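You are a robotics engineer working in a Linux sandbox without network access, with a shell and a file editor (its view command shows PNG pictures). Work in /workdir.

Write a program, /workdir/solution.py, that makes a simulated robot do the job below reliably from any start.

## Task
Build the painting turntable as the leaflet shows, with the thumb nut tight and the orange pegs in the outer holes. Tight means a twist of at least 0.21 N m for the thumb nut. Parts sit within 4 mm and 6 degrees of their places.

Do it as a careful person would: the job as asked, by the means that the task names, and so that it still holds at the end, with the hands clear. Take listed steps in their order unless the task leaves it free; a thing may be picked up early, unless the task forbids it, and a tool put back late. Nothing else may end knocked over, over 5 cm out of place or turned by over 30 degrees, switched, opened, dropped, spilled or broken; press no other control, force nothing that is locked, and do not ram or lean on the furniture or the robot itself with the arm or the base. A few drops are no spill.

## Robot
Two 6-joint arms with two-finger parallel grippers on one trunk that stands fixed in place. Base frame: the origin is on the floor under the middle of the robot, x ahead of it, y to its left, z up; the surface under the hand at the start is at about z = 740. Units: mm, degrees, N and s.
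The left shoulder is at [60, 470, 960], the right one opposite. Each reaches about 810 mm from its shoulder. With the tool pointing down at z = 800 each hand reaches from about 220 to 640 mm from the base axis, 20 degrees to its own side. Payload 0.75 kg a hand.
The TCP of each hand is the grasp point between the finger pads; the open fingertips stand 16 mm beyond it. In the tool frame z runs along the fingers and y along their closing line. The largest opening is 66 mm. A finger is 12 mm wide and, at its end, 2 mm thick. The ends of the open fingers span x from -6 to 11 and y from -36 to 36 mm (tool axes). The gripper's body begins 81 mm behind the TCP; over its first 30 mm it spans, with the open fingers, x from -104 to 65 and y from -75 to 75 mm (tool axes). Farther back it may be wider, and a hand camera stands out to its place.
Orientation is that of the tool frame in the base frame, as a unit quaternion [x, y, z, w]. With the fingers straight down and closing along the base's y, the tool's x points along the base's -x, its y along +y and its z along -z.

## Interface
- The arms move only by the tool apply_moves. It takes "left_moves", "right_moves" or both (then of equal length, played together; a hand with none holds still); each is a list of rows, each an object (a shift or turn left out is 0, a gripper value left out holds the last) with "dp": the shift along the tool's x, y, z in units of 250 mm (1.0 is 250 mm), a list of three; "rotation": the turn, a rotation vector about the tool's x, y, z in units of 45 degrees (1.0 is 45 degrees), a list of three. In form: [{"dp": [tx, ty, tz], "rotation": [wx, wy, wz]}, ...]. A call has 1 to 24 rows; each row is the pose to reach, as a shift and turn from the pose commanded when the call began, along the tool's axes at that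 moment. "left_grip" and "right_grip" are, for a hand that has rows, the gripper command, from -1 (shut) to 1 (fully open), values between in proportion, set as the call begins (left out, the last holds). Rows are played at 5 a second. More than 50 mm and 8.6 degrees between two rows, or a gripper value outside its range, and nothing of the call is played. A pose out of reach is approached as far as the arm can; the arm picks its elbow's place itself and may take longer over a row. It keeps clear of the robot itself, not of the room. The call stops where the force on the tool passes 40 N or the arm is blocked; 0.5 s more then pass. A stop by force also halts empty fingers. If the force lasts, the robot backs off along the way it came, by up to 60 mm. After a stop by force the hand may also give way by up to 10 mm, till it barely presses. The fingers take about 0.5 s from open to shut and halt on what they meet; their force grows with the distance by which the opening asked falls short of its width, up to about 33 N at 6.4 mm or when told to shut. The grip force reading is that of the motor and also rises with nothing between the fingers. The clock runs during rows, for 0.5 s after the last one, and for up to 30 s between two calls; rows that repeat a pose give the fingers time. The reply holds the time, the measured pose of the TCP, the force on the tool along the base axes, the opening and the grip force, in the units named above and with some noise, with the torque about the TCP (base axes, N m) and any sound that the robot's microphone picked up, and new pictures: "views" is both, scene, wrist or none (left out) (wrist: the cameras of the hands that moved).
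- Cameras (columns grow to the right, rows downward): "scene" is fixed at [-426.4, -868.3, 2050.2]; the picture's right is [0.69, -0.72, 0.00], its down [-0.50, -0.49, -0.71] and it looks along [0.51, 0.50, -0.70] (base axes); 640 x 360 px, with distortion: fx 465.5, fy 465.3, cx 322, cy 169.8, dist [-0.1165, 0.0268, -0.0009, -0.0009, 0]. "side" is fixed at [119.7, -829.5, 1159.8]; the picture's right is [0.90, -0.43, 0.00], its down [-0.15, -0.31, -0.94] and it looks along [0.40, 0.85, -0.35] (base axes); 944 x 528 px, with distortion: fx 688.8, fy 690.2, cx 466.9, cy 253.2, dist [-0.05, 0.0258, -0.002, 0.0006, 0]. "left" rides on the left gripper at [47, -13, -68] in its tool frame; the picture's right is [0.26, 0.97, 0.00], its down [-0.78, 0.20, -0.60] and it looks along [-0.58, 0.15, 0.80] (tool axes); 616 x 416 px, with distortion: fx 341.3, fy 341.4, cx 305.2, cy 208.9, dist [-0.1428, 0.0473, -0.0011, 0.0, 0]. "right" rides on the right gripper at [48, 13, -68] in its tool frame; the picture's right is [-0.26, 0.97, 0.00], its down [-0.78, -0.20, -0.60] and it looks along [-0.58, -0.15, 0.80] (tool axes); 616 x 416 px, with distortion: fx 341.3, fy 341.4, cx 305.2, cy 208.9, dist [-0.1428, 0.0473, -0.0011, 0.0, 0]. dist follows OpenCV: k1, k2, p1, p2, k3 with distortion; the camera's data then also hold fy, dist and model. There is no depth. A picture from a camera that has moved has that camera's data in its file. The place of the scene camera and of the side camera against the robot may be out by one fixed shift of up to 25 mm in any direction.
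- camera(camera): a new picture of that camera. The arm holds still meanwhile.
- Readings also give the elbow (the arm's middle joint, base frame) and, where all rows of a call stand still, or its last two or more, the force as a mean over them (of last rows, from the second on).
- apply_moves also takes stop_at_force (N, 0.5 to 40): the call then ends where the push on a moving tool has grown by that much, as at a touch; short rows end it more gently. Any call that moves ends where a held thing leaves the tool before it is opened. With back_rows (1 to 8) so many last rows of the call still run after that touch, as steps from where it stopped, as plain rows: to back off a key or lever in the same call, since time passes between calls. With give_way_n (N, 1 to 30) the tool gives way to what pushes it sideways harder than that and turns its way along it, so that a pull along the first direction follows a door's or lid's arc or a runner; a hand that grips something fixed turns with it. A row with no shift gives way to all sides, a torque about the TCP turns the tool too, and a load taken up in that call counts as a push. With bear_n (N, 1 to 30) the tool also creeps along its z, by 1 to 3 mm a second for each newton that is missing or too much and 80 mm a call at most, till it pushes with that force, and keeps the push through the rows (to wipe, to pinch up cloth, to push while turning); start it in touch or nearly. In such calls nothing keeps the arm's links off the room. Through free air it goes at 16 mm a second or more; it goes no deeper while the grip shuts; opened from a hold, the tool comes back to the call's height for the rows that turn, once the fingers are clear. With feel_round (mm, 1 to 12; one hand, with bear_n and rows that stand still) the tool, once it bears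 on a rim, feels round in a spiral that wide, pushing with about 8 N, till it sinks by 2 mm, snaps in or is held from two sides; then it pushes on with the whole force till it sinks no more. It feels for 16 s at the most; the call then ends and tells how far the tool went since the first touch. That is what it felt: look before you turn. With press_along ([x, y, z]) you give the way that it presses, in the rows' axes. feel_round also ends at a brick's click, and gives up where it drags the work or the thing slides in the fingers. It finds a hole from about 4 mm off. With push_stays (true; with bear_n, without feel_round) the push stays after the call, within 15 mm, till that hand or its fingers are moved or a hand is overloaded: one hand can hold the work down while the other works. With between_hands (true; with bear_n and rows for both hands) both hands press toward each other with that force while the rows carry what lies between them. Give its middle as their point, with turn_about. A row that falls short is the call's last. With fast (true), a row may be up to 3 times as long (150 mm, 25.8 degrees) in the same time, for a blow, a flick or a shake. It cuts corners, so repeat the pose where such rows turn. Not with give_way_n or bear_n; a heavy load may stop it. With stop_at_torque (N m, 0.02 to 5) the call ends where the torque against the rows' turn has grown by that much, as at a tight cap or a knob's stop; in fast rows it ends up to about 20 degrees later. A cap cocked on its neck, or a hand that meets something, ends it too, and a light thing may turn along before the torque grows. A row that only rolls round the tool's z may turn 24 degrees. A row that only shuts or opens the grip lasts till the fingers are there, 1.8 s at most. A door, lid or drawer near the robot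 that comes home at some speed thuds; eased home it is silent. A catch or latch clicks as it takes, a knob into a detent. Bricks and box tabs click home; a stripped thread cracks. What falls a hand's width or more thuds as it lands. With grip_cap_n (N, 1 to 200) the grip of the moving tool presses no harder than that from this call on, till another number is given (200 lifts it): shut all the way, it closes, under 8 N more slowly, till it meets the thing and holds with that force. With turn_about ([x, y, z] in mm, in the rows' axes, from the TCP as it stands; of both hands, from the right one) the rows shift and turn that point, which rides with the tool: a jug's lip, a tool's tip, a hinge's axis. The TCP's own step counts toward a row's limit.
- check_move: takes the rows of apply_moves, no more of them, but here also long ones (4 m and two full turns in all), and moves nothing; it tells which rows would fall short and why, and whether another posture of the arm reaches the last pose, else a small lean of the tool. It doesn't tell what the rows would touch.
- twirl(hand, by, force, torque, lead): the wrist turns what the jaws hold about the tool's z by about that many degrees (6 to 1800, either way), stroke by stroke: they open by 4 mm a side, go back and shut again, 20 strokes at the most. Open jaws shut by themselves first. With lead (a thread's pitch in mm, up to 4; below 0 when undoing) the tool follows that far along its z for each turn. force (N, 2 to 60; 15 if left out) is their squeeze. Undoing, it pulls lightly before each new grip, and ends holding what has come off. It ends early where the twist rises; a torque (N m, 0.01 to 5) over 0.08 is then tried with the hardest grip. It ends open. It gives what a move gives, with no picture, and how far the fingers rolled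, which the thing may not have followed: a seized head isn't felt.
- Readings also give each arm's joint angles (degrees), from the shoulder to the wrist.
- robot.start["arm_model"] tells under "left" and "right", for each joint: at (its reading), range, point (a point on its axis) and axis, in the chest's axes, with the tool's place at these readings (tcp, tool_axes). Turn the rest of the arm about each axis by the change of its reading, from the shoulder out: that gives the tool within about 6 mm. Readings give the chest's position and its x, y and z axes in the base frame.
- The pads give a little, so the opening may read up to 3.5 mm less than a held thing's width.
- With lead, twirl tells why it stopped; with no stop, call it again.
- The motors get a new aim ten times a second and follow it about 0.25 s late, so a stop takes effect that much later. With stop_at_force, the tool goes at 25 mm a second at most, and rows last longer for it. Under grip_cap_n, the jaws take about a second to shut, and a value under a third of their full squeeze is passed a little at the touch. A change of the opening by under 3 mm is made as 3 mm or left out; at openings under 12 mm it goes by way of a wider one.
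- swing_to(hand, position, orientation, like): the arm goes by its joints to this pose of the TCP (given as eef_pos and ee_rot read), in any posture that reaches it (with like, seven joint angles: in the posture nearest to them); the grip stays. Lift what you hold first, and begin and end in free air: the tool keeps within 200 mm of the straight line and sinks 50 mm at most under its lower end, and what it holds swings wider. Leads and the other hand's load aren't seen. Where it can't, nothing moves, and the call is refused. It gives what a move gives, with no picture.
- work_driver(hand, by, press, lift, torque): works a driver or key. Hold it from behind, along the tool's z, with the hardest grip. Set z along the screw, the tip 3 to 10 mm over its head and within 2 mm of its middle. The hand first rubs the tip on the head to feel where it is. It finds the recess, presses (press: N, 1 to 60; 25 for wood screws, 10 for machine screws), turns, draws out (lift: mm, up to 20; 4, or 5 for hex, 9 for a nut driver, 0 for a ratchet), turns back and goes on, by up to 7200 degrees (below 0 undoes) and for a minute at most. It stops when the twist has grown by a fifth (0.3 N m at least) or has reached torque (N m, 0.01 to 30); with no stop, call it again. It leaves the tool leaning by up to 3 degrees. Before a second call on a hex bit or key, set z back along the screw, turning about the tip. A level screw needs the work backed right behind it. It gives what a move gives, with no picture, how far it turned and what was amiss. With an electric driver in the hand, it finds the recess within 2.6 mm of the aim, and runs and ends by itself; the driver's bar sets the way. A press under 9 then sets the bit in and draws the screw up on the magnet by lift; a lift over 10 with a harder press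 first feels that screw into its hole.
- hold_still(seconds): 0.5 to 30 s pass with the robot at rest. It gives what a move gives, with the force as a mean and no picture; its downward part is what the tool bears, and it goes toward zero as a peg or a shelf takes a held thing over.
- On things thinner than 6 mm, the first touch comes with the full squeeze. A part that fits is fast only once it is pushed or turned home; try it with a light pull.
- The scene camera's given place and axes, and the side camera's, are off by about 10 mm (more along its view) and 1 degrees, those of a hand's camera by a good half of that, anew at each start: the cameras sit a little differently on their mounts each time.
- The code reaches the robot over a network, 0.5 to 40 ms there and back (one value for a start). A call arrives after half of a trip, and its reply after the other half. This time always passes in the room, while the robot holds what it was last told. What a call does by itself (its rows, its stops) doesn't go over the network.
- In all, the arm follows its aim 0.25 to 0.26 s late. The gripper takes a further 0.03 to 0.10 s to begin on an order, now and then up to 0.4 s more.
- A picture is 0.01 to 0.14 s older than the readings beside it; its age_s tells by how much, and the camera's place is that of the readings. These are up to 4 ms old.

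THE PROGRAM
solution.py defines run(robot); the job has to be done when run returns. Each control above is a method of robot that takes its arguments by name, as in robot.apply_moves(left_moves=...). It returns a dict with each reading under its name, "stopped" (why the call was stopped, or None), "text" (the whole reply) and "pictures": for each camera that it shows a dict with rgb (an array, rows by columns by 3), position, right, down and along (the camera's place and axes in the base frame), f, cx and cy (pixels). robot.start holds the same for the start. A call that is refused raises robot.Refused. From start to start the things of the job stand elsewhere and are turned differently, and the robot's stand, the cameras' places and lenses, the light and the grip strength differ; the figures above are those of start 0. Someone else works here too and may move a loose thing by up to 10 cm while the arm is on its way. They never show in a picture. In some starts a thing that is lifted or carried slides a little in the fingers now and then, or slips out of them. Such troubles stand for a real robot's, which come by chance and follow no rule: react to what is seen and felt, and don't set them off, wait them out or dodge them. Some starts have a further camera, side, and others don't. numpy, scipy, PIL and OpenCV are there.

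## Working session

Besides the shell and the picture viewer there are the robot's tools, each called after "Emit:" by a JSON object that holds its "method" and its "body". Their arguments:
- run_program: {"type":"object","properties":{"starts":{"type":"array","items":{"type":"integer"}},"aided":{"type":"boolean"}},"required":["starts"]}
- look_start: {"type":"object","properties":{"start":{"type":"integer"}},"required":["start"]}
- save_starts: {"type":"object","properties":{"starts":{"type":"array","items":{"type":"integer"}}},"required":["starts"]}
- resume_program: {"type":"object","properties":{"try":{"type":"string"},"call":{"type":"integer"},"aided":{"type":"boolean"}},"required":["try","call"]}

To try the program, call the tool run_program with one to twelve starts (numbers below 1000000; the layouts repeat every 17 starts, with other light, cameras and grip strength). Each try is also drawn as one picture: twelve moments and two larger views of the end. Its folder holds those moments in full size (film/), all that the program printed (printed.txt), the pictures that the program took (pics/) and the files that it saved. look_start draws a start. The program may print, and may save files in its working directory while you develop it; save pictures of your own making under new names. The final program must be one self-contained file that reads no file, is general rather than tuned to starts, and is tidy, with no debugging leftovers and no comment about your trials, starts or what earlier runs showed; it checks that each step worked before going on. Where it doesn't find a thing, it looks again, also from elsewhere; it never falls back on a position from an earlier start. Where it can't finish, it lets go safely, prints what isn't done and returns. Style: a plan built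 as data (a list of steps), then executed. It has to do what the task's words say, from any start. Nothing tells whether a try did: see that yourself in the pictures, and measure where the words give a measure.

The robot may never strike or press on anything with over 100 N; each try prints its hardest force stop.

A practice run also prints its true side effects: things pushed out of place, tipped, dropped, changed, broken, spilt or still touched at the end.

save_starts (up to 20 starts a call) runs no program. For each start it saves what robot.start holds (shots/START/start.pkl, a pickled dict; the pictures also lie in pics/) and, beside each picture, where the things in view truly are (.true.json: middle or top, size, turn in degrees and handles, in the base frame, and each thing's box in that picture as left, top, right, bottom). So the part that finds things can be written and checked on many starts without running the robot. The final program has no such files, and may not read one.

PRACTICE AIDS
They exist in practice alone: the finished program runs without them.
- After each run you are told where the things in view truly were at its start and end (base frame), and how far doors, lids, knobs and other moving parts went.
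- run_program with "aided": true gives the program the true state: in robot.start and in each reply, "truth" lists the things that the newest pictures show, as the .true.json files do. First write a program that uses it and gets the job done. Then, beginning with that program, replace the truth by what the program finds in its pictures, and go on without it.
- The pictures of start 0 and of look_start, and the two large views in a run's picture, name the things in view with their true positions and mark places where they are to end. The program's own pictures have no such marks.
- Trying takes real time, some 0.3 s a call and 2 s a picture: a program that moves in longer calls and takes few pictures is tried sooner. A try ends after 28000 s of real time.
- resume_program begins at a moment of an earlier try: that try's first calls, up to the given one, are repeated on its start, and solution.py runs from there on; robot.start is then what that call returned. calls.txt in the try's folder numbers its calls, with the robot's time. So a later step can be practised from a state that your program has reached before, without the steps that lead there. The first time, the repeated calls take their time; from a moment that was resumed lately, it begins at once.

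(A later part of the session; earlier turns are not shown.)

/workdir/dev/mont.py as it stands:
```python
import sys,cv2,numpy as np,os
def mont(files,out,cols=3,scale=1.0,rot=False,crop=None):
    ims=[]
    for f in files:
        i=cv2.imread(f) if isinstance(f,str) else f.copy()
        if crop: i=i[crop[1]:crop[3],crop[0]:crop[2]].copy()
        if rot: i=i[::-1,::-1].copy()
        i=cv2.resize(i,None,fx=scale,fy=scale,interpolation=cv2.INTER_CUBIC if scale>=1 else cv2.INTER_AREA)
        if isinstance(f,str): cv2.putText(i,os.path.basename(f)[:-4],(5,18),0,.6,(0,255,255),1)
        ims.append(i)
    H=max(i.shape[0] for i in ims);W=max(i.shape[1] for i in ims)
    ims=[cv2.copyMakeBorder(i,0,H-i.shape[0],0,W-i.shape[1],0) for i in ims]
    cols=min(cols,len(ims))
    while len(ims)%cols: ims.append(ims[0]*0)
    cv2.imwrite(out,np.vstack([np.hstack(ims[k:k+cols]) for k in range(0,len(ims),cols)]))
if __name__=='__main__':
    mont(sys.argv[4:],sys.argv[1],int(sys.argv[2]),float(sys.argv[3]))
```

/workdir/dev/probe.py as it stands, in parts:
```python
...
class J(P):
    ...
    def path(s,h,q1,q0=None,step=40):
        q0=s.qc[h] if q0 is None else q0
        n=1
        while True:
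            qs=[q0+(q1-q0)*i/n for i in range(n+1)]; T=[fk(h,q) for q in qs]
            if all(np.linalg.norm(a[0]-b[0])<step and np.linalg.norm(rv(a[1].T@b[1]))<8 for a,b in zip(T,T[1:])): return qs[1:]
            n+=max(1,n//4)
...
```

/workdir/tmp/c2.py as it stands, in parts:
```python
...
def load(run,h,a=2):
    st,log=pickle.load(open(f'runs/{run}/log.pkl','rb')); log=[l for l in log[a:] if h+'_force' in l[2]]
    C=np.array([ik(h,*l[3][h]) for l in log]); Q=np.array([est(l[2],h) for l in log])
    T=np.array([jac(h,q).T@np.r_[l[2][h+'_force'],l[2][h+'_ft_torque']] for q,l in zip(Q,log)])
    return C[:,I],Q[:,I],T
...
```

Emit:
{"method": "run_program", "body": {"starts": [19,20,21,22,23,24,25,26], "aided": true}}

```text
start 19: the program ran to its end; ended at 133 s after 71 calls; force stops 0; side effects: none; picture: runs/011_start19/film.png
truly, at the start (base frame, mm): 
truly, at the end (base frame, mm): 
70.95028877258301

start 20: the program ran to its end; ended at 132 s after 71 calls; force stops 0; side effects: none; picture: runs/011_start20/film.png
truly, at the start (base frame, mm): ball bearing middle [384.0, -469.0, 744.0], turned 37.0 degrees; turntable hub middle [537.0, -248.0, 764.0], turned -6.0 degrees; cross arm middle [554.0, -316.0, 746.0], turned -2.0 degrees; cross arm middle [611.0, -368.0, 746.0], turned -2.0 degrees; canvas peg middle [425.0, -310.0, 756.0], turned 44.0 degrees; grooved post middle [368.0, 333.0, 788.0], turned -104.0 degrees; splash panel middle [507.0, 270.0, 788.0], turned 15.0 degrees; canvas peg middle [548.0, -425.0, 763.0], turned -90.0 degrees; grooved post middle [584.0, 369.0, 788.0], turned -82.0 degrees; splash panel middle [517.0, 236.0, 788.0], turned 15.0 degrees; canvas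 peg middle [593.0, -425.0, 763.0], turned -90.0 degrees; grooved post middle [721.0, 258.0, 788.0], turned -94.0 degrees; splash panel middle [526.0, 201.0, 788.0], turned 15.0 degrees; canvas peg middle [558.0, -186.0, 756.0], turned 151.0 degrees; grooved post middle [785.0, 309.0, 788.0], turned -77.0 degrees; splash panel middle [535.0, 166.0, 788.0], turned 15.0 degrees
truly, at the end (base frame, mm): ball bearing middle [384.0, -469.0, 744.0], turned 37.0 degrees; turntable hub middle [537.0, -248.0, 764.0], turned -6.0 degrees; cross arm middle [554.0, -316.0, 746.0], turned -2.0 degrees; cross arm middle [611.0, -368.0, 746.0], turned -2.0 degrees; canvas peg middle [425.0, -310.0, 756.0], turned 44.0 degrees; grooved post middle [368.0, 333.0, 788.0], turned -104.0 degrees; splash panel middle [507.0, 270.0, 788.0], turned 15.0 degrees; canvas peg middle [548.0, -425.0, 763.0], turned -90.0 degrees; grooved post middle [584.0, 369.0, 788.0], turned -82.0 degrees; splash panel middle [517.0, 236.0, 788.0], turned 15.0 degrees; canvas peg middle [593.0, -425.0, 763.0], turned -90.0 degrees; grooved post middle [721.0, 258.0, 788.0], turned -94.0 degrees; splash panel middle [526.0, 201.0, 788.0], turned 15.0 degrees; canvas peg middle [558.0, -186.0, 756.0], turned 151.0 degrees; grooved post middle [785.0, 309.0, 788.0], turned -77.0 degrees; splash panel middle [535.0, 166.0, 788.0], turned 15.0 degrees
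75.70544362068176

start 21: the program ran to its end; ended at 133 s after 71 calls; force stops 0; side effects: none; picture: runs/011_start21/film.png
truly, at the start (base frame, mm): ball bearing middle [288.0, -122.0, 744.0], turned 82.0 degrees; turntable hub middle [613.0, -492.0, 764.0], turned -126.0 degrees; cross arm middle [485.0, -211.0, 746.0], turned 2.0 degrees; cross arm middle [571.0, -277.0, 746.0], turned -10.0 degrees; canvas peg middle [431.0, -376.0, 756.0], turned -69.0 degrees; grooved post middle [473.0, 398.0, 788.0], turned -79.0 degrees; splash panel middle [490.0, 286.0, 788.0], turned 0.0 degrees; canvas peg middle [570.0, -336.0, 749.0], turned -170.0 degrees; grooved post middle [447.0, 337.0, 788.0], turned -90.0 degrees; splash panel middle [490.0, 250.0, 788.0], turned 0.0 degrees; canvas peg middle [700.0, -222.0, 756.0], turned -45.0 degrees; grooved post middle [701.0, 337.0, 788.0], turned -69.0 degrees; splash panel middle [491.0, 214.0, 788.0], turned 0.0 degrees; canvas peg middle [755.0, -328.0, 756.0], turned 135.0 degrees; grooved post middle [545.0, 433.0, 788.0], turned -126.0 degrees; splash panel middle [491.0, 178.0, 788.0], turned 0.0 degrees
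truly, at the end (base frame, mm): ball bearing middle [288.0, -122.0, 744.0], turned 82.0 degrees; turntable hub middle [613.0, -492.0, 764.0], turned -126.0 degrees; cross arm middle [485.0, -211.0, 746.0], turned 2.0 degrees; cross arm middle [571.0, -277.0, 746.0], turned -10.0 degrees; canvas peg middle [431.0, -376.0, 756.0], turned -69.0 degrees; grooved post middle [473.0, 398.0, 788.0], turned -79.0 degrees; splash panel middle [490.0, 286.0, 788.0], turned 0.0 degrees; canvas peg middle [570.0, -336.0, 749.0], turned -170.0 degrees; grooved post middle [447.0, 337.0, 788.0], turned -90.0 degrees; splash panel middle [490.0, 250.0, 788.0], turned 0.0 degrees; canvas peg middle [700.0, -222.0, 756.0], turned -45.0 degrees; grooved post middle [701.0, 337.0, 788.0], turned -69.0 degrees; splash panel middle [491.0, 214.0, 788.0], turned 0.0 degrees; canvas peg middle [755.0, -328.0, 756.0], turned 135.0 degrees; grooved post middle [545.0, 433.0, 788.0], turned -126.0 degrees; splash panel middle [491.0, 178.0, 788.0], turned 0.0 degrees
73.85545492172241

start 22: the program ran to its end; ended at 132 s after 71 calls; force stops 0; side effects: none; picture: runs/011_start22/film.png
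truly, at the start (base frame, mm): ball bearing middle [398.0, 79.0, 744.0], turned 139.0 degrees; turntable hub middle [290.0, -99.0, 764.0], turned -37.0 degrees; cross arm middle [452.0, -211.0, 746.0], turned -19.0 degrees; cross arm middle [682.0, -297.0, 746.0], turned -15.0 degrees; canvas peg middle [411.0, -319.0, 756.0], turned 104.0 degrees; grooved post middle [458.0, 407.0, 788.0], turned -81.0 degrees; splash panel middle [471.0, 308.0, 788.0], turned 11.0 degrees; canvas peg middle [418.0, -372.0, 756.0], turned -11.0 degrees; grooved post middle [624.0, 318.0, 788.0], turned -72.0 degrees; splash panel middle [478.0, 273.0, 788.0], turned 11.0 degrees; canvas peg middle [549.0, -140.0, 756.0], turned -7.0 degrees; grooved post middle [659.0, 256.0, 788.0], turned -86.0 degrees; splash panel middle [485.0, 237.0, 788.0], turned 11.0 degrees; canvas peg middle [637.0, -160.0, 756.0], turned -155.0 degrees; grooved post middle [654.0, 420.0, 788.0], turned -106.0 degrees; splash panel middle [491.0, 202.0, 788.0], turned 11.0 degrees
truly, at the end (base frame, mm): ball bearing middle [398.0, 79.0, 744.0], turned 139.0 degrees; turntable hub middle [290.0, -99.0, 764.0], turned -37.0 degrees; cross arm middle [452.0, -211.0, 746.0], turned -19.0 degrees; cross arm middle [682.0, -297.0, 746.0], turned -15.0 degrees; canvas peg middle [411.0, -319.0, 756.0], turned 104.0 degrees; grooved post middle [458.0, 407.0, 788.0], turned -81.0 degrees; splash panel middle [471.0, 308.0, 788.0], turned 11.0 degrees; canvas peg middle [418.0, -372.0, 756.0], turned -11.0 degrees; grooved post middle [624.0, 318.0, 788.0], turned -72.0 degrees; splash panel middle [478.0, 273.0, 788.0], turned 11.0 degrees; canvas peg middle [549.0, -140.0, 756.0], turned -7.0 degrees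; grooved post middle [659.0, 256.0, 788.0], turned -86.0 degrees; splash panel middle [485.0, 237.0, 788.0], turned 11.0 degrees; canvas peg middle [637.0, -160.0, 756.0], turned -155.0 degrees; grooved post middle [654.0, 420.0, 788.0], turned -106.0 degrees; splash panel middle [491.0, 202.0, 788.0], turned 11.0 degrees
75.7755446434021

start 23: the program ran to its end; ended at 131 s after 71 calls; force stops 0; side effects: none; picture: runs/011_start23/film.png
truly, at the start (base frame, mm): 
truly, at the end (base frame, mm): 
72.85496044158936

start 24: the program ran to its end; ended at 131 s after 71 calls; force stops 0; side effects: none; picture: runs/011_start24/film.png
truly, at the start (base frame, mm): 
truly, at the end (base frame, mm): 
75.9052996635437

start 25: the program ran to its end; ended at 132 s after 71 calls; force stops 0; side effects: none; picture: runs/011_start25/film.png
truly, at the start (base frame, mm): 
truly, at the end (base frame, mm): 
75.10963153839111

start 26: the program ran to its end; ended at 131 s after 71 calls; force stops 0; side effects: none; picture: runs/011_start26/film.png
truly, at the start (base frame, mm): ball bearing middle [311.0, -164.0, 744.0], turned 114.0 degrees; turntable hub middle [333.0, -82.0, 764.0], turned -73.0 degrees; cross arm middle [614.0, -211.0, 746.0], turned 34.0 degrees; cross arm middle [543.0, -306.0, 746.0], turned 4.0 degrees; canvas peg middle [381.0, -346.0, 756.0], turned -3.0 degrees; grooved post middle [422.0, 382.0, 788.0], turned -67.0 degrees; splash panel middle [468.0, 285.0, 788.0], turned 2.0 degrees; canvas peg middle [529.0, -364.0, 749.0], turned 6.0 degrees; grooved post middle [617.0, 316.0, 788.0], turned -111.0 degrees; splash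 panel middle [469.0, 249.0, 788.0], turned 2.0 degrees; canvas peg middle [637.0, -383.0, 749.0], turned 165.0 degrees; grooved post middle [700.0, 269.0, 788.0], turned -57.0 degrees; splash panel middle [471.0, 213.0, 788.0], turned 2.0 degrees; canvas peg middle [736.0, -231.0, 756.0], turned -67.0 degrees; grooved post middle [672.0, 425.0, 788.0], turned -93.0 degrees; splash panel middle [472.0, 177.0, 788.0], turned 2.0 degrees
truly, at the end (base frame, mm): ball bearing middle [311.0, -164.0, 744.0], turned 114.0 degrees; turntable hub middle [333.0, -82.0, 764.0], turned -73.0 degrees; cross arm middle [614.0, -211.0, 746.0], turned 34.0 degrees; cross arm middle [543.0, -306.0, 746.0], turned 4.0 degrees; canvas peg middle [381.0, -346.0, 756.0], turned -3.0 degrees; grooved post middle [422.0, 382.0, 788.0], turned -67.0 degrees; splash panel middle [468.0, 285.0, 788.0], turned 2.0 degrees; canvas peg middle [529.0, -364.0, 749.0], turned 6.0 degrees; grooved post middle [617.0, 316.0, 788.0], turned -111.0 degrees; splash panel middle [469.0, 249.0, 788.0], turned 2.0 degrees; canvas peg middle [637.0, -383.0, 749.0], turned 165.0 degrees; grooved post middle [700.0, 269.0, 788.0], turned -57.0 degrees; splash panel middle [471.0, 213.0, 788.0], turned 2.0 degrees; canvas peg middle [736.0, -231.0, 756.0], turned -67.0 degrees; grooved post middle [672.0, 425.0, 788.0], turned -93.0 degrees; splash panel middle [472.0, 177.0, 788.0], turned 2.0 degrees
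72.94204378128052
```

Emit:
{"method": "run_program", "body": {"starts": [27,28,29,30,31,32,33,34,35,36,40,41], "aided": true}}

```text
start 27: the program ran to its end; ended at 132 s after 71 calls; force stops 0; side effects: none; picture: runs/012_start27/film.png
truly, at the start (base frame, mm): 
truly, at the end (base frame, mm): 
81.4296088218689

start 28: the program ran to its end; ended at 133 s after 71 calls; force stops 0; side effects: none; picture: runs/012_start28/film.png
truly, at the start (base frame, mm): 
truly, at the end (base frame, mm): 
78.00660943984985

start 29: the program ran to its end; ended at 132 s after 71 calls; force stops 0; side effects: none; picture: runs/012_start29/film.png
truly, at the start (base frame, mm): ball bearing middle [573.0, -480.0, 744.0], turned 76.0 degrees; turntable hub middle [381.0, -58.0, 764.0], turned -10.0 degrees; cross arm middle [410.0, -261.0, 746.0], turned 2.0 degrees; cross arm middle [607.0, -292.0, 746.0], turned 26.0 degrees; canvas peg middle [298.0, -71.0, 756.0], turned -95.0 degrees; grooved post middle [398.0, 323.0, 788.0], turned -71.0 degrees; splash panel middle [584.0, 297.0, 788.0], turned -15.0 degrees; canvas peg middle [461.0, -412.0, 763.0], turned -88.0 degrees; grooved post middle [498.0, 406.0, 788.0], turned -122.0 degrees; splash panel middle [574.0, 262.0, 788.0], turned -15.0 degrees; canvas peg middle [506.0, -410.0, 763.0], turned -88.0 degrees; grooved post middle [727.0, 326.0, 788.0], turned -121.0 degrees; splash panel middle [565.0, 227.0, 788.0], turned -15.0 degrees; canvas peg middle [660.0, -444.0, 756.0], turned 113.0 degrees; grooved post middle [728.0, 381.0, 788.0], turned -58.0 degrees; splash panel middle [555.0, 193.0, 788.0], turned -15.0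 degrees
truly, at the end (base frame, mm): ball bearing middle [573.0, -480.0, 744.0], turned 76.0 degrees; turntable hub middle [381.0, -58.0, 764.0], turned -10.0 degrees; cross arm middle [410.0, -261.0, 746.0], turned 2.0 degrees; cross arm middle [607.0, -292.0, 746.0], turned 26.0 degrees; canvas peg middle [298.0, -71.0, 756.0], turned -95.0 degrees; grooved post middle [398.0, 323.0, 788.0], turned -71.0 degrees; splash panel middle [584.0, 297.0, 788.0], turned -15.0 degrees; canvas peg middle [461.0, -412.0, 763.0], turned -88.0 degrees; grooved post middle [498.0, 406.0, 788.0], turned -122.0 degrees; splash panel middle [574.0, 262.0, 788.0], turned -15.0 degrees; canvas peg middle [506.0, -410.0, 763.0], turned -88.0 degrees; grooved post middle [727.0, 326.0, 788.0], turned -121.0 degrees; splash panel middle [565.0, 227.0, 788.0], turned -15.0 degrees; canvas peg middle [660.0, -444.0, 756.0], turned 113.0 degrees; grooved post middle [728.0, 381.0, 788.0], turned -58.0 degrees; splash panel middle [555.0, 193.0, 788.0], turned -15.0 degrees
82.3460373878479

start 30: the program ran to its end; ended at 132 s after 71 calls; force stops 0; side effects: none; picture: runs/012_start30/film.png
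truly, at the start (base frame, mm): ball bearing middle [632.0, -272.0, 744.0], turned -168.0 degrees; turntable hub middle [331.0, -176.0, 764.0], turned -155.0 degrees; cross arm middle [501.0, -176.0, 746.0], turned 166.0 degrees; cross arm middle [571.0, -327.0, 746.0], turned 6.0 degrees; canvas peg middle [423.0, -450.0, 756.0], turned 109.0 degrees; grooved post middle [516.0, 436.0, 788.0], turned -107.0 degrees; splash panel middle [468.0, 296.0, 788.0], turned -9.0 degrees; canvas peg middle [540.0, -415.0, 763.0], turned -81.0 degrees; grooved post middle [598.0, 272.0, 788.0], turned -82.0 degrees; splash panel middle [463.0, 260.0, 788.0], turned -9.0 degrees; canvas peg middle [627.0, -155.0, 756.0], turned -114.0 degrees; grooved post middle [553.0, 362.0, 788.0], turned -80.0 degrees; splash panel middle [457.0, 224.0, 788.0], turned -9.0 degrees; canvas peg middle [643.0, -348.0, 749.0], turned 11.0 degrees; grooved post middle [793.0, 334.0, 788.0], turned -52.0 degrees; splash panel middle [452.0, 189.0, 788.0], turned -9.0 degrees
truly, at the end (base frame, mm): ball bearing middle [632.0, -272.0, 744.0], turned -168.0 degrees; turntable hub middle [331.0, -176.0, 764.0], turned -155.0 degrees; cross arm middle [501.0, -176.0, 746.0], turned 166.0 degrees; cross arm middle [571.0, -327.0, 746.0], turned 6.0 degrees; canvas peg middle [423.0, -450.0, 756.0], turned 109.0 degrees; grooved post middle [516.0, 436.0, 788.0], turned -107.0 degrees; splash panel middle [468.0, 296.0, 788.0], turned -9.0 degrees; canvas peg middle [540.0, -415.0, 763.0], turned -81.0 degrees; grooved post middle [598.0, 272.0, 788.0], turned -82.0 degrees; splash panel middle [463.0, 260.0, 788.0], turned -9.0 degrees; canvas peg middle [627.0, -155.0, 756.0], turned -114.0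 degrees; grooved post middle [553.0, 362.0, 788.0], turned -80.0 degrees; splash panel middle [457.0, 224.0, 788.0], turned -9.0 degrees; canvas peg middle [643.0, -348.0, 749.0], turned 11.0 degrees; grooved post middle [793.0, 334.0, 788.0], turned -52.0 degrees; splash panel middle [452.0, 189.0, 788.0], turned -9.0 degrees
79.54495000839233

start 31: the program ran to its end; ended at 132 s after 71 calls; force stops 0; side effects: none; picture: runs/012_start31/film.png
truly, at the start (base frame, mm): 
truly, at the end (base frame, mm): 
81.25075078010559

start 32: the program ran to its end; ended at 130 s after 71 calls; force stops 0; side effects: none; picture: runs/012_start32/film.png
truly, at the start (base frame, mm): 
truly, at the end (base frame, mm): 
81.16870474815369

start 33: the program ran to its end; ended at 132 s after 71 calls; force stops 0; side effects: none; picture: runs/012_start33/film.png
truly, at the start (base frame, mm): 
truly, at the end (base frame, mm): 
82.08499717712402

start 34: the program ran to its end; ended at 132 s after 71 calls; force stops 0; side effects: none; picture: runs/012_start34/film.png
truly, at the start (base frame, mm): 
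truly, at the end (base frame, mm): 
83.10353469848633

start 35: the program ran to its end; ended at 131 s after 71 calls; force stops 0; side effects: none; picture: runs/012_start35/film.png
truly, at the start (base frame, mm): 
truly, at the end (base frame, mm): 
79.73661971092224

start 36: the program ran to its end; ended at 132 s after 71 calls; force stops 0; side effects: none; picture: runs/012_start36/film.png
truly, at the start (base frame, mm): 
truly, at the end (base frame, mm): 
80.60429787635803

start 40: the program ran to its end; ended at 131 s after 71 calls; force stops 0; side effects: none; picture: runs/012_start40/film.png
truly, at the start (base frame, mm): 
truly, at the end (base frame, mm): 
79.983966588974

start 41: the program ran to its end; ended at 133 s after 71 calls; force stops 0; side effects: none; picture: runs/012_start41/film.png
truly, at the start (base frame, mm): 
truly, at the end (base frame, mm): 
81.01955771446228
```

```bash
cd /workdir; python3 - <<'E'
import pickle,sys,glob; sys.path.insert(0,'dev')
from mont import *
ims=[]
for f in sorted(glob.glob('runs/01[012]_*/data.pkl'))[:20]:
    st,out=pickle.load(open(f,'rb'))
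    for k in (14,28): ims.append(out[k][2]['pictures'][out[k][0]]['rgb'][...,::-1])
mont(ims,'tmp/a.png',6,.52)
E
```

```text
(no output)
```

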